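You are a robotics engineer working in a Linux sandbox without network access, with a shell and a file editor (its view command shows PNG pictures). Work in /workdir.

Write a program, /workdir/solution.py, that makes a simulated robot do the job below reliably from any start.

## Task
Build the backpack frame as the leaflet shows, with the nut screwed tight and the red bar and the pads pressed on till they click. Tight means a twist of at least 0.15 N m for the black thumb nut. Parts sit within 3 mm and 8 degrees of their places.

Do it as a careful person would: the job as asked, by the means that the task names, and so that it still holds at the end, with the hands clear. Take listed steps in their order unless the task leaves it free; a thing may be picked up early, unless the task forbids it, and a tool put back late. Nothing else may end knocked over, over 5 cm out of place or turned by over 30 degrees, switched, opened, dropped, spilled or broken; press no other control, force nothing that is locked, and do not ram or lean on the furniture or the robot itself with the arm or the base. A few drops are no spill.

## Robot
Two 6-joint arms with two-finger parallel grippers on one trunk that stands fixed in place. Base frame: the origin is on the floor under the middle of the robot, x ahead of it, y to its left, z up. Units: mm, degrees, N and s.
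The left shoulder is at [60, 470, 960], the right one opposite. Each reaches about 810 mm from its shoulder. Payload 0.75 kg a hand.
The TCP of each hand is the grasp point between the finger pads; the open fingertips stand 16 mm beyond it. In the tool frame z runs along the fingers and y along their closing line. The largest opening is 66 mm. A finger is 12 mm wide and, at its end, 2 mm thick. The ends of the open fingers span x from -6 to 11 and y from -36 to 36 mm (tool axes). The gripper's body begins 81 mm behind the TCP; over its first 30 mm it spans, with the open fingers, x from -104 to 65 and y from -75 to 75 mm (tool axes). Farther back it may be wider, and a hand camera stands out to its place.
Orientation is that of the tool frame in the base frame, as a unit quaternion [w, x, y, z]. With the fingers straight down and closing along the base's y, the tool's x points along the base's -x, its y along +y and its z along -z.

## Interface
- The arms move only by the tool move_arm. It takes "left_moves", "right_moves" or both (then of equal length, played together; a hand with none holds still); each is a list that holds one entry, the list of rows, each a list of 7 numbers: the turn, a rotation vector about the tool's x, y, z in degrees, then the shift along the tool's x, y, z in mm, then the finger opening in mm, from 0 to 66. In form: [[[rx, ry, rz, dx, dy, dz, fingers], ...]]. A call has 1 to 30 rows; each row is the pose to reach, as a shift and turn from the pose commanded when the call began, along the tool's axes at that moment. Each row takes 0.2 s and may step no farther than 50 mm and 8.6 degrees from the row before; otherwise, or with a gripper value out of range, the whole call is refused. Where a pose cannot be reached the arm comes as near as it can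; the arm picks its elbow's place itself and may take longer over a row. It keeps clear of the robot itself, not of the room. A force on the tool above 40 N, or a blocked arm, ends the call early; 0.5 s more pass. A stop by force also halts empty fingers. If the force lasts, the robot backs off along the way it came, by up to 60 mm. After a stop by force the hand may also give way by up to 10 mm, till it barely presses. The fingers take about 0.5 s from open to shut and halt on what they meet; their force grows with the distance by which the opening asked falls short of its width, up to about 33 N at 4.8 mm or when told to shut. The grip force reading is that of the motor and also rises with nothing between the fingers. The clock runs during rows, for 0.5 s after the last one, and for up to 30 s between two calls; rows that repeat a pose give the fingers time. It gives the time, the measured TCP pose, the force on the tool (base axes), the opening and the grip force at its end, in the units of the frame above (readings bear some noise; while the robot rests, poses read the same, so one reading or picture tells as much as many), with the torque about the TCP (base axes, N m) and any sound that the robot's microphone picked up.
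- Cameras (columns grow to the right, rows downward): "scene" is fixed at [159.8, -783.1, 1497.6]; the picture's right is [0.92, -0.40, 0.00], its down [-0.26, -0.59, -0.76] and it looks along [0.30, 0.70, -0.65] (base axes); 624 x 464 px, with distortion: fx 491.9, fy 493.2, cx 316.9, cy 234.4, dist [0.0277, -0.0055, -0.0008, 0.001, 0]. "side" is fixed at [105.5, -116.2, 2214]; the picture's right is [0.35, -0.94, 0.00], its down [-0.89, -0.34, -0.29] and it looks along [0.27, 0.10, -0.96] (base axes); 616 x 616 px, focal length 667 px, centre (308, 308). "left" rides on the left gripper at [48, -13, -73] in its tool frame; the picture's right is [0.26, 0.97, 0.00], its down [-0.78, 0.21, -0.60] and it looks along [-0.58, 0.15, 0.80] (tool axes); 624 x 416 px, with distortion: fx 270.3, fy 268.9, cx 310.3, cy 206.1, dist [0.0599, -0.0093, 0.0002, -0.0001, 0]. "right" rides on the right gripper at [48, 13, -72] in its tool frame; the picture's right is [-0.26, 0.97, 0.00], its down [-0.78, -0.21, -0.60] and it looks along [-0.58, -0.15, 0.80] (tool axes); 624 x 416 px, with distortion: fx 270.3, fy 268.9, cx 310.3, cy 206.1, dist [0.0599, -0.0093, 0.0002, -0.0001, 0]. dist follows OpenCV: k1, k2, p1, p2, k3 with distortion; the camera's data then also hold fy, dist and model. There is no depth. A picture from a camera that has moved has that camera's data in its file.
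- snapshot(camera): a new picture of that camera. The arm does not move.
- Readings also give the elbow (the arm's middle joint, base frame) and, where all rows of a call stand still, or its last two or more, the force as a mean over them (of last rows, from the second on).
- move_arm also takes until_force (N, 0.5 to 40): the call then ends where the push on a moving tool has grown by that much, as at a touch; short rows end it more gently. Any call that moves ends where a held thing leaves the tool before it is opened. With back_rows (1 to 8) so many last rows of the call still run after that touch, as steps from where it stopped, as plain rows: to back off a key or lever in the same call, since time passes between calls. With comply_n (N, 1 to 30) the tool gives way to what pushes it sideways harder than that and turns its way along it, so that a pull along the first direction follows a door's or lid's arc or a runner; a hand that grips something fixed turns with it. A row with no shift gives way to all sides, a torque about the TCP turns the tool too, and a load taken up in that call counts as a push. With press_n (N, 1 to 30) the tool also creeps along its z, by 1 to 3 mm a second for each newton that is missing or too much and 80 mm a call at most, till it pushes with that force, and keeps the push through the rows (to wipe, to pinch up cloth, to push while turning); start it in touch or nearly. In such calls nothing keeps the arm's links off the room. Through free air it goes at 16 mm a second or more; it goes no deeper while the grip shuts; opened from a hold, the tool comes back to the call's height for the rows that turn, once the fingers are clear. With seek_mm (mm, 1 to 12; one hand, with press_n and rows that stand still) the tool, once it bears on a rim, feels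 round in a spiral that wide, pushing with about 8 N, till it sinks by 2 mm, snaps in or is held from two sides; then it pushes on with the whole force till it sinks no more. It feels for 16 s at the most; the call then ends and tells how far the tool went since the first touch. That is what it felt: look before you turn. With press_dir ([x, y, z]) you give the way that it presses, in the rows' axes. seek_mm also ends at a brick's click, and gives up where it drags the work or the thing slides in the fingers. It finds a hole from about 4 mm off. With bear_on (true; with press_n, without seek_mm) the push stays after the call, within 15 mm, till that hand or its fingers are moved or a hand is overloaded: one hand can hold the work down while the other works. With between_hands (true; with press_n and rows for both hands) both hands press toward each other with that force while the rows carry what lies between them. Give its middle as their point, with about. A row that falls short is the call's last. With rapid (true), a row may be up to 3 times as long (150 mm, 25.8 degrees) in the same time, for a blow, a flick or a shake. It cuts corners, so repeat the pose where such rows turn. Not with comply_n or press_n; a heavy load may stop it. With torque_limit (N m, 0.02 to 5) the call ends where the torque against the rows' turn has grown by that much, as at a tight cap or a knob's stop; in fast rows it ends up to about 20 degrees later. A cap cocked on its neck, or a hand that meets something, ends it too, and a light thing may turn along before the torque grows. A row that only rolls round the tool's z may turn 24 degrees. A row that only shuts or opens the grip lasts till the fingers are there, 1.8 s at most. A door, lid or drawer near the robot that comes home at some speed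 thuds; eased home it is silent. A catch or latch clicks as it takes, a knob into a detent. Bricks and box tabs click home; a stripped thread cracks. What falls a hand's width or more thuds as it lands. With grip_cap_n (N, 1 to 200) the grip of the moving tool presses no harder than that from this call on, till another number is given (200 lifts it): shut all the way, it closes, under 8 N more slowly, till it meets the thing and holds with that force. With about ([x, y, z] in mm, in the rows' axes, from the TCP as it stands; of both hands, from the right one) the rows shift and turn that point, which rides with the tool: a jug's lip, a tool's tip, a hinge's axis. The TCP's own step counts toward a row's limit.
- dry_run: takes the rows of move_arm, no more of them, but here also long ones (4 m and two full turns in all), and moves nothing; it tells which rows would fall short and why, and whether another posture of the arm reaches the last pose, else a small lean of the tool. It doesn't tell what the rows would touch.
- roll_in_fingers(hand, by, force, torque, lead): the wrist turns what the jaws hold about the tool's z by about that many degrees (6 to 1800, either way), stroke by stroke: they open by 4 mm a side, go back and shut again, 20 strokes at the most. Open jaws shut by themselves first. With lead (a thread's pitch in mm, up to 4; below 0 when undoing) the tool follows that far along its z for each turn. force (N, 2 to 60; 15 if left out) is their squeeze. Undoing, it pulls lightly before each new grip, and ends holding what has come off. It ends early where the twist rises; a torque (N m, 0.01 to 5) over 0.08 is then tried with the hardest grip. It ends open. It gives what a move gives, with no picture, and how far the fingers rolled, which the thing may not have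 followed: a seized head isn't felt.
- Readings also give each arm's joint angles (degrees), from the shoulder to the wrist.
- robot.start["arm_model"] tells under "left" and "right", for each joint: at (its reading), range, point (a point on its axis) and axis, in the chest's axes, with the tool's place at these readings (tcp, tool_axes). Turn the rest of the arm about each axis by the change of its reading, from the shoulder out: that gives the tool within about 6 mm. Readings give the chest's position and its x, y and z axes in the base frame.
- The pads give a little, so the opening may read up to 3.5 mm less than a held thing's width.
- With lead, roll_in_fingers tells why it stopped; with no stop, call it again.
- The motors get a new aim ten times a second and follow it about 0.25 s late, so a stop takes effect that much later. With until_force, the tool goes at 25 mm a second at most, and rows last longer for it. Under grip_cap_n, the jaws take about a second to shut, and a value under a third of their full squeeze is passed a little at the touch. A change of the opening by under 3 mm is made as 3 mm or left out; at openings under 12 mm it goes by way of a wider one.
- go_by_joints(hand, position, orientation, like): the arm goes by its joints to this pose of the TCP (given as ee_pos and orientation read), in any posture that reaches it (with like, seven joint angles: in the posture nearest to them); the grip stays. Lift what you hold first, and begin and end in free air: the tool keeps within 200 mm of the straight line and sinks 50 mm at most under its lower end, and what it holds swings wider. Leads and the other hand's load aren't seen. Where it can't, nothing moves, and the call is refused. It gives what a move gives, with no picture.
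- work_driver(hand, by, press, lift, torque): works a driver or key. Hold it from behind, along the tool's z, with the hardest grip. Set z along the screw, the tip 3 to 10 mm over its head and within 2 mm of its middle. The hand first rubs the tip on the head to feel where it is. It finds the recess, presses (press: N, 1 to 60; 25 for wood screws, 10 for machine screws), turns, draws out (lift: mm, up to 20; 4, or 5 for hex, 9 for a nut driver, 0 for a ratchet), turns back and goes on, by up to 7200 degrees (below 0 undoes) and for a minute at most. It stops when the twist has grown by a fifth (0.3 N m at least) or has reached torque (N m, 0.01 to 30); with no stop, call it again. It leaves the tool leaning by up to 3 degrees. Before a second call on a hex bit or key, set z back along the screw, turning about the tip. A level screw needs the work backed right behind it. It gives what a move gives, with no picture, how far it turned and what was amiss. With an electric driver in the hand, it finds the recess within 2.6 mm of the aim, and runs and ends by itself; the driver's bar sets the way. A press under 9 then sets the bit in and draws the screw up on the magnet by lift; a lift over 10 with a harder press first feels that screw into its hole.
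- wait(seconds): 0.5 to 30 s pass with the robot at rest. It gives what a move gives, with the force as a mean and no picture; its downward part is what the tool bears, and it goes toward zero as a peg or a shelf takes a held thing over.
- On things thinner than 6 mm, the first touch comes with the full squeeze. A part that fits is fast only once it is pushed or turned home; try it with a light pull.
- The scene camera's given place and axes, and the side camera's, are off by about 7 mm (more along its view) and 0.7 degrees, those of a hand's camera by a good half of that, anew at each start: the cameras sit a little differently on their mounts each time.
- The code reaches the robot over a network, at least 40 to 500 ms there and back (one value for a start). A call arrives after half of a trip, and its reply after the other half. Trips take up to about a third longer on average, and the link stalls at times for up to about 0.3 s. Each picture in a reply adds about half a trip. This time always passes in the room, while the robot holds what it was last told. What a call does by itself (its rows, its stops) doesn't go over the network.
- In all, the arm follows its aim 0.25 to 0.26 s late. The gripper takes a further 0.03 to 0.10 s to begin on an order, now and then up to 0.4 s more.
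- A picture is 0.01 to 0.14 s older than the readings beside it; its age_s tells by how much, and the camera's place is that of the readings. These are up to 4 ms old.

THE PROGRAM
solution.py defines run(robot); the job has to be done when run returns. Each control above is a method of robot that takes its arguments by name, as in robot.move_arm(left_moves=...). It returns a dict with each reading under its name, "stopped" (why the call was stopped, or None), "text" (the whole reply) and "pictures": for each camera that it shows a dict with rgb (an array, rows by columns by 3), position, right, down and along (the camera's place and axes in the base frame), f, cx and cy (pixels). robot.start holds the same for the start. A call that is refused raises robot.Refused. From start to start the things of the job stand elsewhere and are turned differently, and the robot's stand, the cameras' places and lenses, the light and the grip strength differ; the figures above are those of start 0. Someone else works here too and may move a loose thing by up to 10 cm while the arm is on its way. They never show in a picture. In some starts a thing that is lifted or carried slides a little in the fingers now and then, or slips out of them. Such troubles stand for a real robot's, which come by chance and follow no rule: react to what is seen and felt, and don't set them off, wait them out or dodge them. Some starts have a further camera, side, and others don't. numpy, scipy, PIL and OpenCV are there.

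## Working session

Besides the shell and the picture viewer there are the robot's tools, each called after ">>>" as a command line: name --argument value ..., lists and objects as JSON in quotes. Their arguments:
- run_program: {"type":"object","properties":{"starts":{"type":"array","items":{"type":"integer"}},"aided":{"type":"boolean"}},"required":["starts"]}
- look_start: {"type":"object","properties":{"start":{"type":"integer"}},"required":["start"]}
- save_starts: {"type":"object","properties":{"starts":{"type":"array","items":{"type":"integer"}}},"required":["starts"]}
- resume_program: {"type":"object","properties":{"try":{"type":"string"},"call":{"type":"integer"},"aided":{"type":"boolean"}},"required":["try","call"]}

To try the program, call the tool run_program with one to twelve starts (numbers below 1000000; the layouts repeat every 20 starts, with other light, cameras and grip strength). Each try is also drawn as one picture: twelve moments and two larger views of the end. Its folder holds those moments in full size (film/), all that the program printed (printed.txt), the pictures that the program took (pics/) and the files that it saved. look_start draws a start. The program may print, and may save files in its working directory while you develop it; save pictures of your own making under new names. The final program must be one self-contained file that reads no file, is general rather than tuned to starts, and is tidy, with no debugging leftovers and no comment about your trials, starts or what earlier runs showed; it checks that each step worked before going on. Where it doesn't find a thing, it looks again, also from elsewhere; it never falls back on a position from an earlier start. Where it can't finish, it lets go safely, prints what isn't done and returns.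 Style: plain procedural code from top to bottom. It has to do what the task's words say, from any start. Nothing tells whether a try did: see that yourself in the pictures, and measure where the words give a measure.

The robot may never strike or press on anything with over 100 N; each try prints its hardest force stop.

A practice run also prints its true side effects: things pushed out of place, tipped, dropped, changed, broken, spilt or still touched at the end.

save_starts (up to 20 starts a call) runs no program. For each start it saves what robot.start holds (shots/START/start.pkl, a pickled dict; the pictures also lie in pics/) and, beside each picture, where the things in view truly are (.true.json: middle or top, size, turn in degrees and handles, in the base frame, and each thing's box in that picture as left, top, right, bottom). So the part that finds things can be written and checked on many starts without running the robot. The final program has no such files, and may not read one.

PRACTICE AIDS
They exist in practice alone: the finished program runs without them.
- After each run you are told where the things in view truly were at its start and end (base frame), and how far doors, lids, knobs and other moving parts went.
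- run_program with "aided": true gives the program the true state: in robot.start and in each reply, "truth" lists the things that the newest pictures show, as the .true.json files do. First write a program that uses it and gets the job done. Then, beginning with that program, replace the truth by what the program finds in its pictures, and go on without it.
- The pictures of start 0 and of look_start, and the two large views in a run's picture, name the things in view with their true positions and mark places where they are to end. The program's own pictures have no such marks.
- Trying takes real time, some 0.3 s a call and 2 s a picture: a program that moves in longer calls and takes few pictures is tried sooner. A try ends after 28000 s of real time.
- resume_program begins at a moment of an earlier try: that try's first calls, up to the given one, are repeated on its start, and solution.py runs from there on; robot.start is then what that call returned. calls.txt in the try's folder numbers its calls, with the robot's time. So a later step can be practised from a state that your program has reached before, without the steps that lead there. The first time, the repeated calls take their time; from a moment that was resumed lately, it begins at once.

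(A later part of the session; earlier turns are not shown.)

```bash
cd /workdir && cat src/50_looking.py src/60_survey.py
```

```text
# ---------------------------------------------------------------- cameras and calibration

def set_up(robot):
    start = robot.start
    WORLD.update(x=np.zeros(52), P=spread_of(*ARM_SPREAD, *ARM_SPREAD, 0, 0, 1, 0), parts=[], views=[], heard="")
    for hand in HANDS:
        shoulder = np.round(start["chest position"]) + start["arm_model"][hand]["point"][1]
        ARM[hand] = dict(shoulder=shoulder, opening=66.0, lost=True, way=np.zeros(6), holds=None)
    note(start)
    for hand in HANDS:
        arm, view = ARM[hand], view_of(start["pictures"][hand])
        arm["mount"] = arm["told mount"] = inv(forward(hand, arm["read"])) @ view["told"]
        arm["gains"] = white_balance(view)
        find_mount(hand, start["pictures"][hand])


def find_mount(hand, picture):
    """Finds the camera's place on the hand from the open fingers in its picture."""
    arm = ARM[hand]
    tips = [solid("dark", finger(arm["width"], s, -20), unseen=lambda E: E[:, :, 2].max(1) < 0) for s in (-1, 1)]
    told = inv(arm["told mount"])
    found = fit(view_of(picture), tips, told, carried(spread_of(3.5, 3.5, 7, 0.4, 0.4, 0.4), told), tries=5)
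    if found and found["met"] > arm.get("mount met", 20):
        arm.update({"mount": inv(found["T"]), "mount met": found["met"]})


def view_from(hand, picture):
    arm = ARM[hand]
    view = view_of(picture, arm["gains"])
    view.update(hand=hand, q=arm["read"])
    view["hidden"] |= hidden_by_fingers(view, arm["mount"], arm["width"])
    return view


def look(robot, hand):
    return view_from(hand, robot.snapshot(camera=hand)["pictures"][hand])


def camera(view, calibration=None):
    return true_pose(view["hand"], view["q"], calibration) @ mount(view["hand"], calibration)


def doubt_sheet(shift, angle):
    """The sheet may have slid by about so much."""
    WORLD["P"][SHEET_AT, SHEET_AT] += spread_of(shift, shift, 0.05, angle)


def fit_sheet(view):
    """Fits the sheet where the calibration expects it, without adopting the result."""
    x = WORLD["x"]
    T = inv(camera(view)) @ sheet_pose()
    J = np.zeros((6, 52))
    for k in np.r_[arm_slice(view["hand"]), SHEET_AT]:
        d = x + 0.001 * np.eye(52)[k]
        J[:, k] = untwist(inv(T) @ inv(camera(view, d)) @ sheet_pose(d)) / 0.001
    spread = J @ WORLD["P"] @ J.T + carried(spread_of(0.25, 0.25, 0.25, 0.08, 0.08, 0.08), T)
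    found = fit(view, SHEET["shape"], T, spread, in_the_way(view), tries=3)
    return found and dict(found, gain=WORLD["P"] @ J.T @ np.linalg.inv(spread), before=spread)


def adopt_sheet(found, least=30):
    """A Kalman step on both the arm's calibration and the sheet's place."""
    if not found or found["share"] < 0.6 or found["met"] < least:
        return False
    WORLD["x"] += found["gain"] @ found["x"]
    WORLD["P"] -= found["gain"] @ (found["before"] - found["spread"]) @ found["gain"].T
    WORLD["P"] = (WORLD["P"] + WORLD["P"].T) / 2
    return True


def place_of(part):
    if part["state"] == "held":
        return tool(part["hand"]) @ part["pose"]
    return sheet_pose() @ part["pose"] if part["state"] == "fitted" else part["pose"]


def in_the_way(view, but=SHEET):
    """The other things that may hide an outline, in the camera's frame."""
    things = [(part["shape"], place_of(part)) for part in WORLD["parts"] if part is not but]
    if but is not SHEET:
        things.append((SHEET["shape"], sheet_pose()))
    return [(shape, inv(camera(view)) @ T) for shape, T in things]


def fit_part(view, part, tries=3):
    """Fits a part where it is expected, without adopting the result."""
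    T, shape = inv(camera(view)) @ place_of(part), part["shape"]
    if part["state"] != "loose" and shape[0]["look"] == "foam":
        shape = [dict(shape[0], look="near foam")]
    seen = np.arange(6) != UNSEEN_TURN.get(part["name"])
    part["spread"] = part["spread"] * np.outer(seen, seen)
    own = part["state"] == "held" and part["hand"] == view["hand"]
    spread = part["spread"] + carried(spread_of(0.4, 0.4, 0.4, 0.12, 0.12, 0.12), T) * (0.01 if own else 1)
    found = fit(view, shape, T, spread, in_the_way(view, part), tries)
    return found and dict(found, gain=part["spread"] @ np.linalg.inv(spread), before=spread)


def adopt_part(part, found, share=0.6):
    if not found or found["share"] < share or found["met"] < 8:
        return False
    part["pose"] = part["pose"] @ twist(found["gain"] @ found["x"])
    part["spread"] = part["spread"] - found["gain"] @ (found["before"] - found["spread"]) @ found["gain"].T
    part["spread"] += spread_of(0.3, 0.3, 0.3, 0.6, 0.6, 0.3)
    return True


def coverage(view, kind, T):
    """The share of a thing's rim that a view shows."""
    a, b, height = kind["size"]
    t = np.linspace(-0.5, 0.5, 7)[:, None]
    rim = np.vstack([t * (a, 0, 0) + (0, s * b / 2, height) for s in (-1, 1)] + [t * (0, b, 0) + (s * a / 2, 0, height) for s in (-1, 1)])
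    return in_sight(view, apply(inv(camera(view)) @ T, rim))[1].mean()


def find_sheet(view):
    """Searches a whole view for the sheet, either way round."""
    x, P, found = WORLD["x"].copy(), WORLD["P"].copy(), []
    for T in likely_places([view], SHEET, [], 3):
        for yaw in (yaw_of(T), yaw_of(T) + 180):
            WORLD.update(x=np.r_[x[:48], T[0, 3], T[1, 3], x[50] or 743, wrap(yaw)], P=P.copy())
            doubt_sheet(15, 5)
            f = fit_sheet(view)
            if f and f["share"] > 0.8 and f["met"] > 70:
                found.append((f, WORLD["x"], WORLD["P"]))
    f, WORLD["x"], WORLD["P"] = max(found, key=lambda c: c[0]["met"], default=(None, x, P))
    return adopt_sheet(f)


def find_parts(views, names):
    """Searches the views for the parts of these kinds that are still missing; returns places that deserve a closer look."""
    doubtful = []
    for name, kind in KINDS.items():
        missing = kind["count"] - sum(part["name"] == name for part in WORLD["parts"])
        if name not in names or not missing or not views:
            continue
        taken = [footprint(part, place_of(part), 2) for part in WORLD["parts"] if part["colour"] == kind["colour"]]
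        if kind["colour"] == "dark":
            taken += [apply(sheet_pose(), piece["V"]) for piece in SHEET["shape"][1:]]
        found, places = [], likely_places(views, kind, taken, missing + 3)
        for T in places:
            ways = [confirmed(views, name, T @ twist(np.array(x))) for x in POSTURES.get(name, [(0, 0, 0, 0, 0, 0)])]
            found += sorted(filter(None, ways), key=lambda part: -part["score"])[:1]
        for part in sorted(found, key=lambda part: -part["score"]):
            if missing and vacant(part["pose"]):
                WORLD["parts"].append(part)
                missing -= 1
        doubtful += [T[:3, 3] for T in places if vacant(T)][:missing]
    return doubtful


def vacant(T):
    return all(np.linalg.norm((place_of(part) - T)[:3, 3]) > 16 for part in WORLD["parts"])


def loosely(kind, doubt):
    """The spread of a part whose rim may be off by about so much anywhere."""
    pitch, roll = np.degrees(np.array([2.25, 1.75]) * doubt / kind["size"][:2])
    return spread_of(doubt, doubt, doubt, roll, pitch, pitch)


def confirmed(views, name, T):
    """A loose part near T if its outline shows there in the best views, else None."""
    kind = KINDS[name]
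    part = dict(kind, name=name, state="loose", pose=T, spread=loosely(kind, 4))
    met, shown = 0.0, 6.0
    for view in sorted(views, key=lambda view: np.linalg.norm((camera(view) - T)[:3, 3]) / 600 - coverage(view, kind, T))[:3]:
        found = coverage(view, kind, T) > (0.35 if met else 0.55) and fit_part(view, part)
        if found:
            adopt_part(part, found)
            met, shown = met + found["met"], shown + found["met"] / max(found["share"], 0.01)
    part["score"] = met / shown
    return part if part["score"] > 0.62 else None

# ---------------------------------------------------------------- getting about and looking round

CLEAR = 825.0     # the height at which empty fingers pass over everything on the table
CARRIED = 790.0   # the same for the underside of a part, kept low in case it slips out


def lowest(part):
    return min(apply(place_of(part), piece["V"])[:, 2].min() for piece in part["shape"])


def passing_height(hand):
    part = ARM[hand]["holds"]
    return CLEAR if part is None else CARRIED + max(tool(hand)[2, 3] - lowest(part), 18)


def rise(robot, hand):
    now, clear = tool(hand), passing_height(hand)
    if now[2, 3] < clear - 3:
        move(robot, hand, raised(now, clear - now[2, 3]), 10)


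def travel(robot, hand, goal, opening=None):
    """Up, across and down to goal."""
    clear = passing_height(hand)
    if np.linalg.norm((goal - tool(hand))[:2, 3]) > 15 or miss_of(hand, goal)[2] > 10:
        rise(robot, hand)
        if goal[2, 3] < clear - 3:
            move(robot, hand, raised(goal, clear - goal[2, 3]), opening=opening)
    move(robot, hand, goal, 25 if goal[2, 3] > clear - 3 else 10, opening)


def bearing(hand, p):
    return heading(np.subtract(p[:2], ARM[hand]["shoulder"][:2]))


def vantage(hand, target, distance, yaw, lean=0):
    """A pose from which the camera sees target just beyond the fingertips, leaning out as far as the reach needs."""
    for out in range(lean, 61, 5):
        T = hand_pose((0, 0, 0), yaw, out, bearing(hand, target))
        T[:3, 3] = target - T[:3, :3] @ (48 - 0.25 * distance, 0, distance - 73)
        T[:3, 3] = np.maximum(T[:3, 3], (290, -np.inf, CLEAR - 10 + max(out - 25, 0)))
        if slack(hand, T) > 1:
            return T
    return None


def look_at(robot, hand, target, distance, yaw, lean=0):
    """A view of target with open fingers, or None if the arm has no place for it."""
    T = vantage(hand, np.asarray(target, float), distance, yaw, lean)
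    if T is None:
        return None
    try:
        travel(robot, hand, T, opening=66)
    except Mishap:
        return None
    return look(robot, hand)


def park(robot, hand):
    goal = hand_pose((380, ARM[hand]["shoulder"][1] * 0.85, 930), 0)
    if np.linalg.norm((goal - tool(hand))[:3, 3]) > 20:
        travel(robot, hand, goal)


def see_sheet(view, shift=0.5):
    """Updates the sheet, which may have slid by about shift, from a view."""
    for doubt, least in ((shift, 10), (shift + 12, 40)):
        before = WORLD["P"].copy()
        doubt_sheet(doubt, doubt / 2)
        if adopt_sheet(fit_sheet(view), least):
            return True
        WORLD["P"] = before
    return False


def check_sheet(view, shift=0.5):
    """The same, for steps that cannot go on if the sheet has gone elsewhere."""
    if not see_sheet(view, shift):
        WORLD["sheet lost"] = not find_sheet(view)
        raise Mishap("the sheet is not where it was")


def search_sheet(robot, hand):
    """Looks for the sheet from higher up, in widening circles."""
    middle = sheet_pose()[:3, 3] if WORLD["x"][50] else np.array([500, 0, TABLE])
    side = 1 if hand == "left" else -1
    for x, y, yaw in ((0, 0, 10), (0, 0, 60), (0, -130, 10), (0, 130, 10), (-100, 0, -20), (100, 0, 30)):
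        view = look_at(robot, hand, middle + (x, y, 0), 320, -side * yaw)
        if view and (WORLD["x"][50] and see_sheet(view) or find_sheet(view)):
            return
    raise Trouble("the frame sheet was not found")


def calibrate(robot, hand):
    """Looks at the sheet from several sides, which calibrates this arm."""
    side = 1 if hand == "left" else -1
    good = 0
    for k, (along, across, distance, yaw, lean) in enumerate((
            (40, -30, 290, 45, 0), (20, -90, 230, -10, 0), (60, 0, 170, -65, 5), (0, 20, 190, 20, 25), (80, -20, 160, 95, 0),
            (0, 0, 260, -30, 10), (40, 0, 220, 60, 15))):
        target = sheet_pose()[:3, 3] + (across, side * along, 0)
        view = look_at(robot, hand, target, distance, bearing(hand, target) + side * yaw, lean)
        if view and k == 0:
            find_mount(hand, view)
        if view and (adopt_sheet(fit_sheet(view)) or find_sheet(view)):
            WORLD["views"].append(view)
            good += 1
        if good == 5:
            return
    if good < 3:
        raise Trouble(f"the {hand} camera does not make out the frame sheet")


def lacking(names):
    return [name for name in names if sum(part["name"] == name for part in WORLD["parts"]) < KINDS[name]["count"]]


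def survey(robot, hand, names, near=None):
    """Looks round the point near, then over this hand's side of the table, till these parts are found; returns the views."""
    side = 1 if hand == "left" else -1
    rounds = [(WORLD["home"], spots) for spots in (
        ((60, 290, 0), (-40, 290, 0), (-150, 290, 0), (-60, 330, -70)), ((-120, 150, -60), (-100, 420, 0), (60, 200, -70), (60, 430, 40)),
        ((-130, 0, -30), (0, 0, 0), (130, 100, 0), (0, 300, -90), (-160, 300, 90)))]
    if near is not None:
        rounds = [(near, ((0, 0, 0), (-40, 0, -70))), (near, ((-90, 0, 0), (0, -80, 0), (0, 90, -60), (70, 0, 30)))] + rounds
    views = []
    for middle, spots in rounds:
        for x, y, yaw in spots:
            target = (middle[0] + x, middle[1] + side * y, TABLE + 3)
            views += filter(None, [look_at(robot, hand, target, 290 if middle is WORLD["home"] else 240, side * yaw)])
        for target in find_parts(views, names):
            ahead = bearing(hand, target)
            find_parts(list(filter(None, [look_at(robot, hand, target, 190, ahead + yaw) for yaw in (-40, 40)])), names)
        if not lacking(names):
            return views
    raise Trouble("not found: " + ", ".join(lacking(names)))


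def look_round(robot):
    """Calibrates both arms, finds all parts and maps the table."""
    set_up(robot)
    seen = any(find_sheet(view_from(hand, robot.start["pictures"][hand])) for hand in ("right", "left"))
    park(robot, "left")
    if not seen:
        search_sheet(robot, "right")
    for hand in ("right", "left"):
        calibrate(robot, hand)
        park(robot, hand)
    WORLD["home"] = sheet_place()
    for hand in HANDS:
        WORLD["views"] += survey(robot, hand, [name for name in KINDS if KINDS[name]["hand"] == hand])
        park(robot, hand)
    map_table(WORLD.pop("views"))
```

```bash
cd /workdir && cat src/65_planning.py src/70_grasping.py
```

```text
# ---------------------------------------------------------------- planning where the sheet lies

HANDLES = (-125.0, 11.0)    # the sheet is slid by the pocket or the loop of its near stay
HANDLE_SIDE = -62.0
STAY_LEAN = 20              # if they can, the fingers point this far along the stay that they hold


def spots(places, u, v):
    """Where the points (u, v) of a flat thing are when it lies at each of places (x, y, yaw)."""
    c, s = np.cos(np.radians(places[..., 2:])), np.sin(np.radians(places[..., 2:]))
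    return np.stack([places[..., :1] + c * u - s * v, places[..., 1:2] + s * u + c * v], -1)


def rim_of(kind):
    corners = footprint(kind, np.eye(4))
    sides = [np.linspace(a, b, int(np.linalg.norm(b - a) / 12) + 1, endpoint=False) for a, b in zip(corners, np.roll(corners, -1, 0))]
    return np.vstack(sides)[::2 if kind["size"][0] < 100 else 1]


def sheet_place():
    return WORLD["x"][[48, 49, 51]]


def stay_lane(places, seat):
    """The strip of table over which a stay is fed in."""
    return spots(places, np.arange(150, 311, 10), seat[1, 3])


def suits(job, places, room, more=0.0):
    """Whether a job can be done with the sheet at each of places."""
    name, seat = job
    u, v = seat[:2, 3]
    if name == "stay":
        held = ARM["right"]["holds"]
        behind = apply(inv(held["pose"]), (0, 0, -HAND_LENGTH))[0] if held else -100 - HAND_LENGTH * np.sin(np.radians(STAY_LEAN))
        wrist = spots(places, np.array([-15, 160]) - behind, v)
        return in_reach("right", wrist, more).all(-1) & (at_cells(room, stay_lane(places, seat)).min(-1) > 24 - more)
    borne = at_cells(WORLD["mat"], spots(places, u + (10 - more) * np.array([1, 1, -1, -1]), v + 35 * np.array([1, -1, 1, -1])))
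    return in_reach("left", spots(places, u, v), more)[..., 0] & borne.all(-1)


def handles_in_reach(places, more=0.0):
    xy = spots(places, np.array(HANDLES), HANDLE_SIDE)
    out = xy - ARM["left"]["shoulder"][:2]
    return in_reach("left", xy, more) & (np.abs(wrap(np.degrees(np.arctan2(out[..., 1], out[..., 0])) - places[..., 2:])) < 145 + more)


def route(room, worth):
    """The sheet's places along the cheapest way to a place of great worth; None if there is none."""
    steps = np.stack(np.mgrid[-17:18, -20:21, -20:21], -1)
    places, rim = sheet_place() + steps * (10, 10, 5), rim_of(SHEET).T
    clear, front = np.zeros((2,) + steps.shape[:3])
    for k, layer in enumerate(places):
        xy = spots(layer, *rim)
        clear[k], front[k] = at_cells(room, xy).min(-1), xy[..., 0].min(-1)
    borne = at_cells(room_in(~WORLD["mat"]), places[..., :2]) > 45
    usable = (clear > 3) & (front > 235) & borne & handles_in_reach(places).any(-1)
    usable |= (np.abs(steps).max(-1) < 3) & (clear >= clear[17, 20, 20]) & handles_in_reach(places, 18).any(-1)
    toll = np.where(usable, 1 + 0.08 * np.maximum(18 - clear, 0) ** 2, np.inf)
    toll[[0, -1]] = toll[:, [0, -1]] = toll[:, :, [0, -1]] = np.inf
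    toll, edges = toll.ravel(), []
    nodes = np.flatnonzero(np.isfinite(toll))
    for step in steps[16:19, 19:22, 19:22].reshape(-1, 3)[14:]:
        beside = nodes + step @ (41 * 41, 41, 1)
        length = np.linalg.norm(step * (10, 10, 12)) * (toll[nodes] + toll[beside]) / 2
        edges.append(np.c_[nodes, beside, length][np.isfinite(length)])
    a, b, length = np.vstack(edges).T
    graph = coo_matrix((length, (a.astype(int), b.astype(int))), (toll.size, toll.size))
    cost, before = csgraph.dijkstra(graph, directed=False, indices=toll.size // 2, return_predecessors=True)
    total = cost + 20 * toll - worth(places).ravel()
    way = [total.argmin()]
    while before[way[-1]] >= 0:
        way.append(before[way[-1]])
    return places.reshape(-1, 3)[way[::-1]] if np.isfinite(total.min()) else None


def route_for(jobs, room):
    """A route to where the first of these jobs can be done, and as many of the next as may be."""
    def worth(places):
        in_a_row = np.cumprod([suits(job, places, room) for job in jobs], 0).sum(0)
        return np.where(in_a_row > 0, 400.0 * in_a_row, -np.inf)

    return route(room, worth)


def room_for_sheet(parts):
    return room_in(WORLD["fixed"] | painted([footprint(part, part["pose"]) for part in parts]))


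# ---------------------------------------------------------------- taking and laying down

REACH = 570.0        # how far from its shoulder a wrist may be while the hand presses
FINGERTIP = np.array([3.3, 0.0, 15.7])
NUT_HOLD = np.array([2.0, 0.0, 15.7])     # the nut is held between the pads' middle and the last joint's axis
NUT_STROKE = (-120.0, 140.0)     # the last joint's readings at both ends of a turn of the nut
SLIP = spread_of(3, 0.8, 3.5, 1.5, 4, 1)     # how a part may shift between the fingers, in the tool's frame


def in_reach(hand, xy, more=0.0):
    return (np.linalg.norm(xy - ARM[hand]["shoulder"][:2], axis=-1) < REACH + more) & (xy[..., 0] > 300 - more)


def loose_parts():
    return [part for part in WORLD["parts"] if part["state"] == "loose"]


def forget(part):
    """Gives a part up as lost, so that it is searched for before the work goes on."""
    WORLD["parts"] = [other for other in WORLD["parts"] if other is not part]
    WORLD["last seen " + part["name"]] = place_of(part)[:3, 3]
    if ARM[part["hand"]]["holds"] is part:
        ARM[part["hand"]]["holds"] = None


def shift_to_ends(view, stay):
    """How far along itself a stay lies from its pose, going by where its colour ends."""
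    points = np.stack(np.mgrid[-205:206, -2:3:2, 5:6], -1)[:, :, 0]
    _, seen, pixels = in_sight(view, apply(inv(camera(view)) @ stay["pose"], points))
    shown = classes(view)
    rod, bare = shown["copper"][pixels].any(1), (shown["ground"] | shown["sheet"])[pixels].all(1)
    shifts = np.arange(-80, 81)
    return shifts[np.argmax(np.convolve(seen.all(1) * np.where(rod, 1, -1.0 * bare), np.ones(251), "valid") - 0.2 * np.abs(shifts))]


def look_again(view, part):
    """Corrects a loose part from a close view; returns by how much."""
    ways = []
    for yaw in (0, 180) if part["name"] == "bar" else (0,):
        trial = dict(part, pose=part["pose"] @ flat(0, 0, 0, yaw), spread=part["spread"] + loosely(part, 2))
        WORLD["parts"] = [trial if other is part else other for other in WORLD["parts"]]
        found = fit_part(view, trial)
        WORLD["parts"] = [part if other is trial else other for other in WORLD["parts"]]
        if adopt_part(trial, found):
            ways.append((found["met"], np.linalg.norm(found["x"][:3]) + yaw, trial))
    if not ways:
        forget(part)
        raise Mishap(f"the {part['name']} is not where it was")
    _, change, best = max(ways, key=lambda way: way[0])
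    part.update(best)
    shift = shift_to_ends(view, part) if part["name"] == "stay" else 0
    if abs(shift) > 6:
        part.update(pose=part["pose"] @ pose((shift, 0, 0)), spread=loosely(part, 3))
        raise Mishap("the stay lies farther along than it seemed")
    return change


def ground(points):
    """The height of what lies under these points."""
    sheet = sheet_pose()
    on_sheet = (np.abs(apply(inv(sheet), points)[:, :2]) < (154, 94)).all(1)
    return sheet[2, 3] - 3 + np.maximum(3 * on_sheet, BOARD * at_cells(WORLD["by boards"], points[:, :2]))


def finger_points(G, opening):
    levels = np.array([finger(opening, side, back)[4:] for side in (-1, 1) for back in (15.7, 11, 6, 0, -8)])
    return apply(G, np.vstack([levels, (levels + np.roll(levels, 1, 1)) / 2]).reshape(-1, 3))


def gap_to_others(part, points):
    things = [(other["shape"], place_of(other)) for other in WORLD["parts"] if other is not part] + [(SHEET["shape"], sheet_pose())]
    return min((apply(inv(T), points) @ piece["planes"][:, :3].T + piece["planes"][:, 3]).max(1).min()
               for shape, T in things for piece in shape if "planes" in piece)


def grips(part):
    """Ways to take a part across its width, handiest first: the cost, the hand in the part's frame, and that without the roll."""
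    length, width, height = part["size"]
    is_round, out = length == width, []
    hand = pose((0, 0, 0), FINGERS_DOWN) @ pose(-(NUT_HOLD if is_round else FINGERTIP))
    for spin in range(0, 360, 30 if is_round else 180):
        for offset in (0,) if is_round else (0, -7, 7, -14, 14):
            for lean in range(-32, 33, 8):
                for roll in range(-20, 21, 10) if height > 10 else (0,):
                    at, leant = flat(offset, 0, part["tips"], spin), pose(R=turn((0, lean, 0))) @ hand
                    out.append((abs(offset) / 7 + abs(lean) / 12 + abs(roll) / 6, at @ pose(R=turn((roll, 0, 0))) @ leant, at @ leant))
    return sorted(out, key=lambda grip: grip[0])


def lookout(seat):
    """The last joint's reading at which the camera over the nut's seat looks up the sheet, or as nearly as a stroke allows."""
    middle = np.mean(NUT_STROKE)
    return np.clip(middle + wrap(bearing("left", (sheet_pose() @ seat)[:3, 3]) - yaw_of(sheet_pose()) - middle), *NUT_STROKE)


def wound(seat, reading):
    """The nut's seat, turned so that the last joint has this reading over it."""
    centre = sheet_pose() @ seat
    return seat @ flat(0, 0, 0, bearing("left", centre[:3, 3]) - reading - yaw_of(centre))


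def seats_for(part, seat):
    """The seat in every turn that the part fits it in."""
    if part["name"] == "nut":
        return [wound(seat, lookout(seat))]
    return [seat] if part["name"] == "bar" else [seat, seat @ flat(0, 0, 0, 180)]


def seat_cost(part, seat, X):
    """How awkward it is to bring a part that sits at X in the left hand onto a seat; inf if it cannot be done."""
    if part["name"] == "nut":
        return 0.0 if tilt_of(X) > 173 and abs(X[0, 3] - NUT_HOLD[0]) < 3.5 else np.inf
    G = sheet_pose() @ seat @ inv(X)
    lean = 180 - tilt_of(G)
    return lean / 8 + abs(joints_for("left", G)[5]) / 200 if lean < 22 and slack("left", G) > 0.5 else np.inf


def choose_grasp(part, seat):
    """The hand's pose and opening that take a loose part clear of its neighbours, if possible ready for its seat."""
    T = part["pose"]
    if tilt_of(T) < np.clip(220 / part["size"][1], 4, 9):
        centre = pose((0, 0, part["size"][2] / 2))
        T = levelled(T @ centre) @ inv(centre)
    best = (np.inf, None, None)
    for cost, grip, squared in grips(part):
        if cost > best[0]:
            break
        G = T @ grip
        lean = 180 - tilt_of(G)
        if lean > 34 or G[0, 3] < 280 or slack("left", G) < 0.5:
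            continue
        cost += lean / 15 + abs(joints_for("left", G)[5]) / 200
        if seat is not None:
            cost += min(8, *(seat_cost(part, way, inv(squared)) for way in seats_for(part, seat)))
        for margin in (8, 5.5, 3.5):
            opening = part["size"][1] + 2 * margin
            points = finger_points(G, opening)
            lift = max(0, (ground(points) + 1.5 - points[:, 2]).max())
            if cost + lift / 2 + (8 - margin) / 3 < best[0]:
                tight = max(0, 3 - gap_to_others(part, points + lift * UP))
                best = min(best, (cost + lift / 2 + (8 - margin) / 3 + tight, raised(G, lift), opening), key=lambda choice: choice[0])
    if best[1] is None:
        raise Trouble(f"the {part['name']} is out of reach")
    return best[1:]


def close_on(robot, hand, G, opening, above, width):
    """Lowers the open fingers onto a grasp and shuts them on something of that width."""
    settle(robot, hand, raised(G, above), opening=opening)
    go_on(robot, hand, raised(G, above), G)
    if miss_of(hand, G)[1] < -np.clip(0.6 * above, 4, 6):
        raise Mishap("the fingers came down on something")
    if abs(set_fingers(robot, hand, 0) + 1 - width) > 3.5 + 0.03 * width:
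        raise Mishap("the fingers did not close as they should")


def take(part):
    """Books a part as held, squared and centred by the flat fingers."""
    arm, centre = ARM[part["hand"]], np.array([0, 0, part["size"][2] / 2])
    X = inv(tool(part["hand"])) @ part["pose"]
    if part["name"] == "nut":
        X = X @ flat(0, 0, 0, heading(-X[0]))
    R = turn(np.degrees(np.cross(X[:3, 1], (0, np.sign(X[1, 1]), 0)))) @ X[:3, :3]
    part.update(state="held", pose=pose(apply(X, centre) * (1, 0, 1) - R @ centre, R), gripped=arm["width"])
    arm["holds"] = part


def see_held(view, part):
    """Measures how a part sits in the fingers now; returns whether it showed."""
    part["spread"] = carried(SLIP, part["pose"]) + loosely(part, 1.5) * (part["name"] == "nut")
    return adopt_part(part, fit_part(view, part), 0.55)


def release(robot, part, state="loose"):
    """Opens the fingers a little and lifts them away."""
    arm, T = ARM[part["hand"]], place_of(part)
    part.update(state=state, pose=T if state == "loose" else inv(sheet_pose()) @ T, spread=loosely(part, 2))
    arm["holds"] = None
    set_fingers(robot, part["hand"], arm["width"] + 12)
    rise(robot, part["hand"])


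def pick(robot, part, seat=None):
    """Lifts a loose part with the left hand."""
    above = part["size"][2] - part["tips"] + 3
    for _ in range(3):
        travel(robot, "left", raised(choose_grasp(part, seat)[0], above + 18), opening=66)
        if look_again(look(robot, "left"), part) < 3:
            break
    G, opening = choose_grasp(part, seat)
    if miss_of("left", G)[2] > 10:
        travel(robot, "left", raised(G, above + 10))
    close_on(robot, "left", G, opening, above, part["size"][1])
    take(part)
    rise(robot, "left")


def lay_down(robot, part, kept_free=()):
    """Lays a held part on a bare patch of the mat, where upright fingers reach it again."""
    hand, T = part["hand"], place_of(part)
    taken = [footprint(SHEET, sheet_pose()), *kept_free] + [footprint(other, other["pose"]) for other in loose_parts()]
    room = room_in(WORLD["fixed"] | painted(taken) | ~WORLD["mat"])
    length, width, _ = part["size"]
    rim = np.vstack([rim_of(part), [(along, side * (width / 2 + 6)) for along in (-8, 8) for side in (-1, 1)]])
    cells = MAP_XY[::3, ::3][in_reach(hand, MAP_XY[::3, ::3], -10) & (room[::3, ::3] > width / 2 + 2)]
    places = np.array([(x, y, yaw) for x, y in cells for yaw in range(0, 360, 15)]).reshape(-1, 3)
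    clear = at_cells(room, spots(places, *rim.T)).min(1)
    cost = np.linalg.norm(places[:, :2] - T[:2, 3], axis=1) / 100 + np.abs(wrap(places[:, 2] - yaw_of(T))) / 200 - np.minimum(clear, 18) / 3
    drop = min(lowest(part), finger_points(tool(hand), width)[:, 2].min()) - sheet_pose()[2, 3] + 1.5
    for x, y, yaw in places[clear > 2][np.argsort(cost[clear > 2])][:3000]:
        G = flat(x, y, T[2, 3] - drop, yaw) @ inv(levelled(T)) @ tool(hand)
        if slack(hand, G) > 2:
            travel(robot, hand, raised(G, 12))
            move(robot, hand, G, 3)
            release(robot, part)
            part.update(pose=flat(x, y, sheet_pose()[2, 3] - 3, yaw), spread=loosely(part, 3))
            return
    raise Trouble(f"there is no room to lay the {part['name']} down")
```

```bash
cd /workdir && cat src/80_steps.py src/90_run.py
```

```text
# ---------------------------------------------------------------- sliding the sheet

def slide(robot, places):
    """Slides the sheet along a route, as far as one handle stays in reach."""
    runs = np.cumprod(handles_in_reach(places, 18), 0).sum(0)
    handle = hand_pose((HANDLES[runs.argmax()], HANDLE_SIDE, FINGERTIP[2] + 4), 0)
    park(robot, "right")
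    travel(robot, "left", raised(sheet_pose() @ handle, 45), opening=66)
    if not see_sheet(look(robot, "left"), 2) or np.linalg.norm(sheet_place() - places[0]) > 6:
        search_sheet(robot, "left")
        return
    close_on(robot, "left", sheet_pose() @ handle, 32, 15, 20)
    fine = np.array([np.interp(np.arange(1, 2 * runs.max() - 1) / 2, np.arange(len(places)), column) for column in places.T]).T
    grip, z = inv(tool("left")) @ sheet_pose(), sheet_pose()[2, 3] + 1.5
    try:
        follow(robot, "left", [flat(x, y, z, yaw) @ handle for x, y, yaw in fine])
    finally:
        T = tool("left") @ grip
        WORLD["x"][[48, 49, 51]] = T[0, 3], T[1, 3], yaw_of(T)
        doubt_sheet(4, 2)
    set_fingers(robot, "left", 32)
    rise(robot, "left")
    set_fingers(robot, "left", 66)
    if not see_sheet(look(robot, "left")):
        search_sheet(robot, "left")


def clear_the_way(robot, jobs):
    """Takes away the loose part that is most in the way of the sheet; a stay is kept in the hand."""
    name, seat = jobs[0]
    places = route_for(jobs, room_for_sheet([]))
    parts = [part for part in loose_parts() if not on_sheet(part) and not ARM[part["hand"]]["holds"]]
    if places is None or not parts:
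        raise Trouble(f"the sheet cannot be brought to where the {name} can be fitted")
    swept = list(spots(places, *footprint(SHEET, np.eye(4), 12).T))
    if name == "stay":
        swept.append(np.vstack([stay_lane(places[-1], pose((0, v, 0)) @ seat) for v in (-26, 26)]))
    room = room_in(painted(swept))
    part = min(parts, key=lambda part: np.percentile(room[painted([footprint(part, part["pose"])])], 10))
    if part["name"] == "stay":
        grip_stay(robot, part)
    else:
        pick(robot, part)
        see_held(look(robot, "left"), part)
        lay_down(robot, part, swept)


def bring_sheet(robot, jobs):
    """Sees to it that the sheet lies where the first of these jobs can be done."""
    for _ in range(8):
        around = [part for part in loose_parts() if not on_sheet(part)]
        if suits(jobs[0], sheet_place(), room_for_sheet([part for part in around if part["name"] != "stay"]), 10):
            return
        places = route_for(jobs, room_for_sheet(around))
        if places is None:
            clear_the_way(robot, jobs)
        else:
            slide(robot, places)
    raise Trouble("the sheet does not come to where it is needed")


def put_sheet_back(robot):
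    def away(places):
        return np.linalg.norm((places - WORLD["home"]) * (1, 1, 2), axis=-1)

    for _ in range(4):
        places = route(room_for_sheet([]), lambda places: -40 * away(places)) if away(sheet_place()) > 20 else None
        if places is None or len(places) < 2:
            return
        slide(robot, places)


def on_sheet(part):
    return (np.abs((inv(sheet_pose()) @ place_of(part))[:2, 3]) < (150, 90)).all()


def nearest_loose(name, seat):
    return min((part for part in loose_parts() if part["name"] == name),
               key=lambda part: np.linalg.norm((part["pose"] - sheet_pose() @ seat)[:2, 3]))


def offset(part, seat):
    """How far a part is from its seat: shift and turn in the seat's frame."""
    return untwist(inv(sheet_pose() @ seat) @ place_of(part))


# ---------------------------------------------------------------- the stays

STAY_HOME = -136.5      # where along the sheet a stay's tip meets the end of its pocket


def stay_ends(part):
    """The tip and the rear end of a stay, in the sheet's frame."""
    return apply(inv(sheet_pose()) @ place_of(part), [(125, 0, 5), (-125, 0, 5)])


def in_channel(part):
    """Whether a stay has passed through one of the loops."""
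    ends = stay_ends(part)
    return ends[:, 0].min() < 12 and (np.abs(np.abs(ends[:, 1]) - 62) < 9).all() and (ends[:, 2] < 12).all()


def stay_grasp(part):
    """The cost and the hand's pose for taking a stay near its rear end; the hand rolls round it where the wrist needs that."""
    choices = []
    for lean in range(STAY_LEAN, 0, -5):
        for roll in (0, -8, 8, -16, 16):
            G = levelled(part["pose"]) @ pose(R=turn((roll, 0, 0))) @ hand_pose((0, 0, 0), 0, lean)
            G[:3, 3] = apply(part["pose"], (-100, 0, 5)) + (part["tips"] - 5) * UP - G[:3, :3] @ (8.3, 0, FINGERTIP[2])
            points = finger_points(G, 30)
            lift = max(0, (ground(points) + 1 - points[:, 2]).max())
            cost = (STAY_LEAN - lean) / 2 + abs(roll) / 8 + 2 * lift
            choices.append((cost if slack("right", G) > 0.5 else np.inf, raised(G, lift)))
    return min(choices, key=lambda choice: choice[0])


def look_at_stay(robot, part, along, turns):
    """A close view of a point of the stay, from the first of these directions that the right arm can manage."""
    target, yaw = apply(part["pose"], (along, 0, 5)), yaw_of(part["pose"])
    return next(filter(None, (look_at(robot, "right", target, 150, yaw + more) for more in turns)), None)


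def grip_stay(robot, part):
    def handicap(T):
        if in_channel(part):
            return np.cos(np.radians(yaw_of(T) - yaw_of(sheet_pose())))
        return min(stay_grasp(dict(part, pose=T))[0], 99) - np.cos(np.radians(yaw_of(T) - bearing("right", T[:3, 3])))

    part["pose"] = min((part["pose"], part["pose"] @ flat(0, 0, 0, 180)), key=handicap)
    for along, turns in ((-105, (0, 20, -20)), (-90, (70, -70, 45, -45))):
        view = look_at_stay(robot, part, along, turns)
        if view and look_again(view, part) > 15:
            raise Mishap("the stay has moved")
    cost, G = stay_grasp(part)
    if cost == np.inf:
        raise Trouble("a stay is out of reach")
    travel(robot, "right", raised(G, 25), opening=30)
    close_on(robot, "right", G, 30, 10, 10)
    take(part)


def feeding(part, seat, tip, height=0.0):
    """The hand's pose that has the stay's tip at that point of its channel, dipping slightly."""
    return sheet_pose() @ flat(tip, seat[1, 3], height, 180) @ pose(R=turn((0, 0.4, 0))) @ pose((-125, 0, 0)) @ inv(part["pose"])


def watch_stay(robot, part):
    """The left camera measures the held stay against the sheet; returns how far along the tip is."""
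    view = look(robot, "left")
    check_sheet(view, 2)
    part["spread"] = spread_of(2, 2, 2, 0, 0.8, 1)
    adopt_part(part, fit_part(view, part))
    return stay_ends(part)[0, 0]


def post_watch(robot, seat):
    """Sets the left camera over the pocket, looking up the channel."""
    target, yaw = apply(sheet_pose(), (-140, 0.7 * seat[1, 3], 0)), yaw_of(sheet_pose())
    T = next((T for T in (vantage("left", target, 150, yaw + more) for more in (0, 20, -20)) if T is not None), None)
    if T is None:
        raise Trouble("the left camera cannot watch the stay")
    travel(robot, "left", T, opening=66)


def carry_stay(robot, part, goal):
    """Carries a stay across; its tip curves toward the robot as far as it takes to pass what stands behind the work."""
    rise(robot, "right")
    rod, poses = apply(part["pose"], np.linspace((125, 0, 5), (0, 0, 5), 6)), path("right", goal, 6)
    first, last = apply(tool("right"), rod[0]), apply(goal, rod[0])
    t = np.arange(1, len(poses) + 1) / len(poses)

    def curved(bend):
        tips = first + np.outer(t, last - first) - np.outer(t * (1 - t) ** 2, (bend * np.linalg.norm(last - first), 0, 0))
        return [pose((tip - apply(T, rod[0])) * (1, 1, 0)) @ T for tip, T in zip(tips, poses)]

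    def risk(T):
        return max(45 - at_cells(WORLD["room aloft"], apply(T, rod)[:, :2]).min(), -4 * slack("right", T), 0)

    follow(robot, "right", min(map(curved, (0, 0.4, -0.4, 0.8, 1.2, 1.6)), key=lambda way: sum(risk(T) ** 2 for T in way)))


def enter_loop(robot, part, seat):
    onward = -sheet_pose()[:3, 0]
    carry_stay(robot, part, feeding(part, seat, 50, CARRIED - sheet_pose()[2, 3]))
    see_held(look(robot, "right"), part)
    for _ in range(3):
        before = feeding(part, seat, 45, 4)
        settle(robot, "right", before, point=apply(part["pose"], (125, 0, 5)), side=1.5)
        watch_stay(robot, part)
        if np.linalg.norm(stay_ends(part)[0] - (45, seat[1, 3], 9)) < 5:
            break
    settle(robot, "right", feeding(part, seat, 35), point=apply(part["pose"], (125, 0, 5)), side=1, onward=onward)
    move(robot, "right", feeding(part, seat, -5), 5)
    if watch_stay(robot, part) > 10:
        move(robot, "right", feeding(part, seat, 50), 7)
        raise Mishap("the stay missed its loop")


def insert_stay(robot, name, seat):
    part = ARM["right"]["holds"] or nearest_loose(name, seat)
    post_watch(robot, seat)
    if part["state"] == "loose":
        grip_stay(robot, part)
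    if not in_channel(part):
        if slack("right", feeding(part, seat, STAY_HOME)) < -2:
            raise Mishap("the sheet lies too far off for this grip")
        enter_loop(robot, part, seat)
    for tip, step in ((-52, 7), (-98, 7), (STAY_HOME - 4, 4)):
        if stay_ends(part)[0, 0] > tip:
            move(robot, "right", feeding(part, seat, tip), step)
            watch_stay(robot, part)
    release(robot, part)
    view = look_at_stay(robot, part, -135, (0, 20, -20)) or look(robot, "right")
    check_sheet(view, 1.5)
    look_again(view, part)
    if not in_channel(part) or stay_ends(part)[0, 0] > STAY_HOME + 1.8:
        raise Mishap("the stay is not home in its pocket")
    part.update(state="fitted", pose=seat)


# ---------------------------------------------------------------- the bar, the plate and the pads

def over(part, seat, height):
    """The left hand's pose that holds the part so high above its seat."""
    X = pose(part["pose"][:3, 3], FINGERS_DOWN) if part["name"] == "nut" else part["pose"]
    return raised(sheet_pose() @ seat, height) @ inv(X)


def see_both(robot, part, seat):
    """Measures the sheet and the held part in one picture; returns how far that moved the part's aim."""
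    before, view = offset(part, seat), look(robot, "left")
    check_sheet(view)
    shown = see_held(view, part)
    if seat_cost(part, seat, part["pose"]) == np.inf:
        raise Awkward(f"the {part['name']} sits badly in the fingers")
    change = offset(part, seat) - before
    return np.linalg.norm(change[:3]) + 0.3 * np.linalg.norm(change[3:]) if shown else np.inf


def fetch(robot, name, seat):
    """Brings a part over its seat; returns it, and the seat turned the way it will take it."""
    part = ARM["left"]["holds"] or nearest_loose(name, seat)
    if part["state"] == "loose":
        pick(robot, part, seat)
    if not see_held(look(robot, "left"), part):
        raise Awkward(f"the {name} does not show in the fingers")
    cost, seat = min(((seat_cost(part, way, part["pose"]), way) for way in seats_for(part, seat)), key=lambda choice: choice[0])
    if cost == np.inf:
        raise Awkward(f"the {name} cannot be fitted as it is held")
    travel(robot, "left", over(part, seat, CARRIED - (sheet_pose() @ seat)[2, 3]))
    see_both(robot, part, seat)
    return part, seat


def lower(robot, part, seat, heights, end):
    """Lines the part up by eye at each of these heights above its seat, then lowers it straight to the height end."""
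    for height in heights:
        for _ in range(3):
            settle(robot, "left", over(part, seat, height), point=part["pose"][:3, 3])
            if see_both(robot, part, seat) < 2.5:
                break
    settle(robot, "left", over(part, seat, heights[-1]), point=part["pose"][:3, 3], side=0.35)
    WORLD["heard"] = ""
    go_on(robot, "left", over(part, seat, heights[-1]), over(part, seat, end))


def clicked():
    return "snap" in WORLD["heard"] or "click" in WORLD["heard"]


def press_on(robot, name, seat):
    part, seat = fetch(robot, name, seat)
    lower(robot, part, seat, (14,) if name == "bar" else (11,), 0)
    resting = ARM["left"]["command"]
    try:
        for force in (19, 27):
            push = bearing_down("left", force)
            send(robot, "left", [resting + share * push for share in (0.25, 0.5, 0.75, 1, 1, 1, 0.5, 0)])
            if clicked():
                break
    except Mishap:
        if not clicked():
            raise
    doubt_sheet(3, 1.5)
    if not clicked():
        raise Mishap(f"the {name} did not click")
    try:
        release(robot, part, "fitted")
    finally:
        part["pose"] = seat


def seated(robot, part, seat):
    """Measures a part that was let go over its seat; returns its offset."""
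    view = look(robot, "left")
    check_sheet(view, 1.5)
    if not adopt_part(part, fit_part(view, part), 0.5) or np.linalg.norm(offset(part, seat)[:2]) > 3:
        forget(part)
        raise Mishap(f"the {part['name']} is not on its seat")
    return offset(part, seat)


def lay_plate(robot, name, seat):
    part, seat = fetch(robot, name, seat)
    lower(robot, part, seat, (19, 7), -1)
    if offset(part, seat)[2] > 2.2:
        raise Mishap("the plate did not drop over its key")
    release(robot, part, "fitted")
    set_fingers(robot, "left", 66)
    off = seated(robot, part, seat)
    if off[2] > 2.2 or np.linalg.norm(off[3:]) > 7:
        forget(part)
        raise Mishap("the plate does not lie flat on its key")


# ---------------------------------------------------------------- the nut

# Twists as read at the wrist, in N m.  Both leave the 0.15 that is asked for after the joint's friction;
# the lower one counts where the fingers slide round the nut before they reach the higher.
TIGHT, SLIDING = 0.28, 0.23
ROLL = np.eye(6)[5]


def turn_nut(robot, force, stride, hold=NUT_HOLD):
    """One stroke about the nut's axis, pressing down so that the sheet stays put; returns whether the nut felt tight."""
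    arm, push, felt = ARM["left"], bearing_down("left", force), [0.0]
    send(robot, "left", [arm["command"] + push / 2, arm["command"] + push])
    while max(felt) < TIGHT and np.sum(np.array(felt) > SLIDING) < 2 and arm["command"][5] < NUT_STROKE[1] - 5:
        step = min(stride / 2 if felt[-1] > TIGHT / 2 else stride, NUT_STROKE[1] - arm["command"][5])
        axis, angles = forward("left", arm["command"]) @ pose(hold), np.linspace(0, step, int(step / 8) + 2)[1:]
        send(robot, "left", [joints("left", axis @ flat(0, 0, 0, angle) @ pose(-hold)) for angle in angles], rest=2)
        felt.append(-arm["torque"] @ forward("left", arm["read"])[:3, 2])
        if arm["width"] < 20:
            raise Mishap("the fingers slid off the nut")
    send(robot, "left", [arm["command"] - push + ROLL * (arm["read"] - arm["command"])])
    return max(felt) > SLIDING


def spin_to(robot, reading):
    """Turns the last joint of the left arm alone."""
    way = reading - ARM["left"]["command"][5]
    rows = int(abs(way) / 22) + 1
    send(robot, "left", ARM["left"]["command"] + np.outer(np.arange(1, rows + 1) / rows * way, ROLL))


def nut_grasp(part, seat, reading):
    """The hand round the nut on its stud, with the fingertips clear of the plate."""
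    height = max(offset(part, seat)[2] + 2, 5.5)
    return raised(sheet_pose() @ wound(seat, reading) @ hand_pose((0, 0, 0), 0) @ pose(-NUT_HOLD), height)


def measure_nut(robot, part, seat):
    """Lets go of the nut and returns how high it still stands above its seat."""
    set_fingers(robot, "left", 44)
    grasp = nut_grasp(part, seat, lookout(seat))
    if np.linalg.norm((grasp - tool("left"))[:2, 3]) > 7 or tool("left")[2, 3] > grasp[2, 3] + 15:
        travel(robot, "left", raised(grasp, 15))
    else:
        move(robot, "left", raised(tool("left"), grasp[2, 3] + 6 - tool("left")[2, 3]), 5)
        spin_to(robot, lookout(seat))
    part["spread"] = spread_of(0.7, 0.7, 2.5, 0.5, 0.5, 0)
    return seated(robot, part, seat)[2]


def screw_nut(robot, name, seat):
    part = next(part for part in WORLD["parts"] if part["name"] == name)
    if part["state"] != "fitted":
        fetch(robot, name, seat)
        spin_to(robot, NUT_STROKE[0])
        lower(robot, part, wound(seat, NUT_STROKE[0]), (12,), 6)
        ARM["left"]["holds"], hold = None, part["pose"][:3, 3]
        part.update(state="fitted", pose=raised(seat, 7.5))
        turn_nut(robot, 4, 300, hold)
    heights, tight = [], 0
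    while tight < 2:
        heights.append(measure_nut(robot, part, seat))
        if len(heights) > 4 and heights[-1] > heights[-5] - 0.8:
            if heights[-1] > 6:
                part.update(state="loose", pose=place_of(part))
            raise Mishap("the nut does not run down its thread")
        spin_to(robot, NUT_STROKE[0])
        close_on(robot, "left", nut_grasp(part, seat, NUT_STROKE[0]), 44, 0, part["size"][1])
        if heights[-1] > 2.2:
            turn_nut(robot, 4, 300)
        else:
            tight = tight + 1 if turn_nut(robot, 12, 10 if tight else 20) else 0
    set_fingers(robot, "left", 44)
    rise(robot, "left")


# ---------------------------------------------------------------- the whole job

# The leaflet's order: each part, and its seat in the sheet's frame.
JOBS = (("stay", flat(-11.5, -62, 0, 180)), ("stay", flat(-11.5, 62, 0, 180)), ("bar", flat(122, 0, 0, 90)),
        ("plate", flat(-82, 0, 13, 90)), ("nut", flat(-82, 0, 19, 0)), ("lumbar pad", flat(-18, 0, 0, 90)),
        ("shoulder pad", flat(62, 27, 0, 0)), ("shoulder pad", flat(62, -27, 0, 0)))
STEPS = {"stay": insert_stay, "bar": press_on, "plate": lay_plate, "nut": screw_nut, "lumbar pad": press_on, "shoulder pad": press_on}


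def draw_back(robot):
    """Lifts both hands clear after a mishap; a part that is still held well stays in the fingers."""
    for hand in HANDS:
        arm = ARM[hand]
        part = arm["holds"]
        if part and arm["width"] < part["gripped"] - 4:
            forget(part)
        elif part and part["name"] == "stay" and in_channel(part):
            release(robot, part)
        if not arm["holds"] and arm["opening"] == 0:
            set_fingers(robot, hand, min(arm["width"] + 12, 66))
        rise(robot, hand)


def find_missing(robot):
    """Searches for whatever was not where it was expected."""
    if WORLD.pop("sheet lost", False):
        search_sheet(robot, "right" if ARM["left"]["holds"] else "left")
        if ARM["left"]["holds"]:
            park(robot, "right")
    for name in lacking(KINDS):
        hand = KINDS[name]["hand"]
        park(robot, "left" if hand == "right" else "right")
        survey(robot, hand, [name], WORLD["last seen " + name])


def fit_next(robot, jobs):
    name, seat = jobs[0]
    find_missing(robot)
    if not ARM["left"]["holds"]:
        bring_sheet(robot, jobs)
    if name != "stay":
        park(robot, "right")
    try:
        STEPS[name](robot, name, seat)
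    except Awkward:
        lay_down(robot, ARM["left"]["holds"])
        raise


def persist(robot, step, *arguments):
    """Does a step, drawing back and trying again after each mishap."""
    for attempt in range(8):
        try:
            if attempt:
                draw_back(robot)
            return step(robot, *arguments)
        except (Mishap, robot.Refused) as mishap:
            print(f"Trying again: {mishap}")
    raise Trouble("a step failed again and again")


def withdraw(robot):
    """Lays down whatever is still held and takes the hands away."""
    draw_back(robot)
    for hand in HANDS:
        if ARM[hand]["holds"]:
            lay_down(robot, ARM[hand]["holds"])
        park(robot, hand)


def run(robot):
    done = 0
    try:
        persist(robot, look_round)
        for done in range(len(JOBS)):
            persist(robot, fit_next, JOBS[done:])
        done = len(JOBS)
        persist(robot, put_sheet_back)
        print("The frame is built.")
    except Trouble as trouble:
        print(f"Stopped, as {trouble}. Not done: {', '.join(name for name, _ in JOBS[done:]) or 'putting the sheet back'}.")
    try:
        persist(robot, withdraw)
    except Trouble as trouble:
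        print(f"The hands could not be cleared, as {trouble}.")
```

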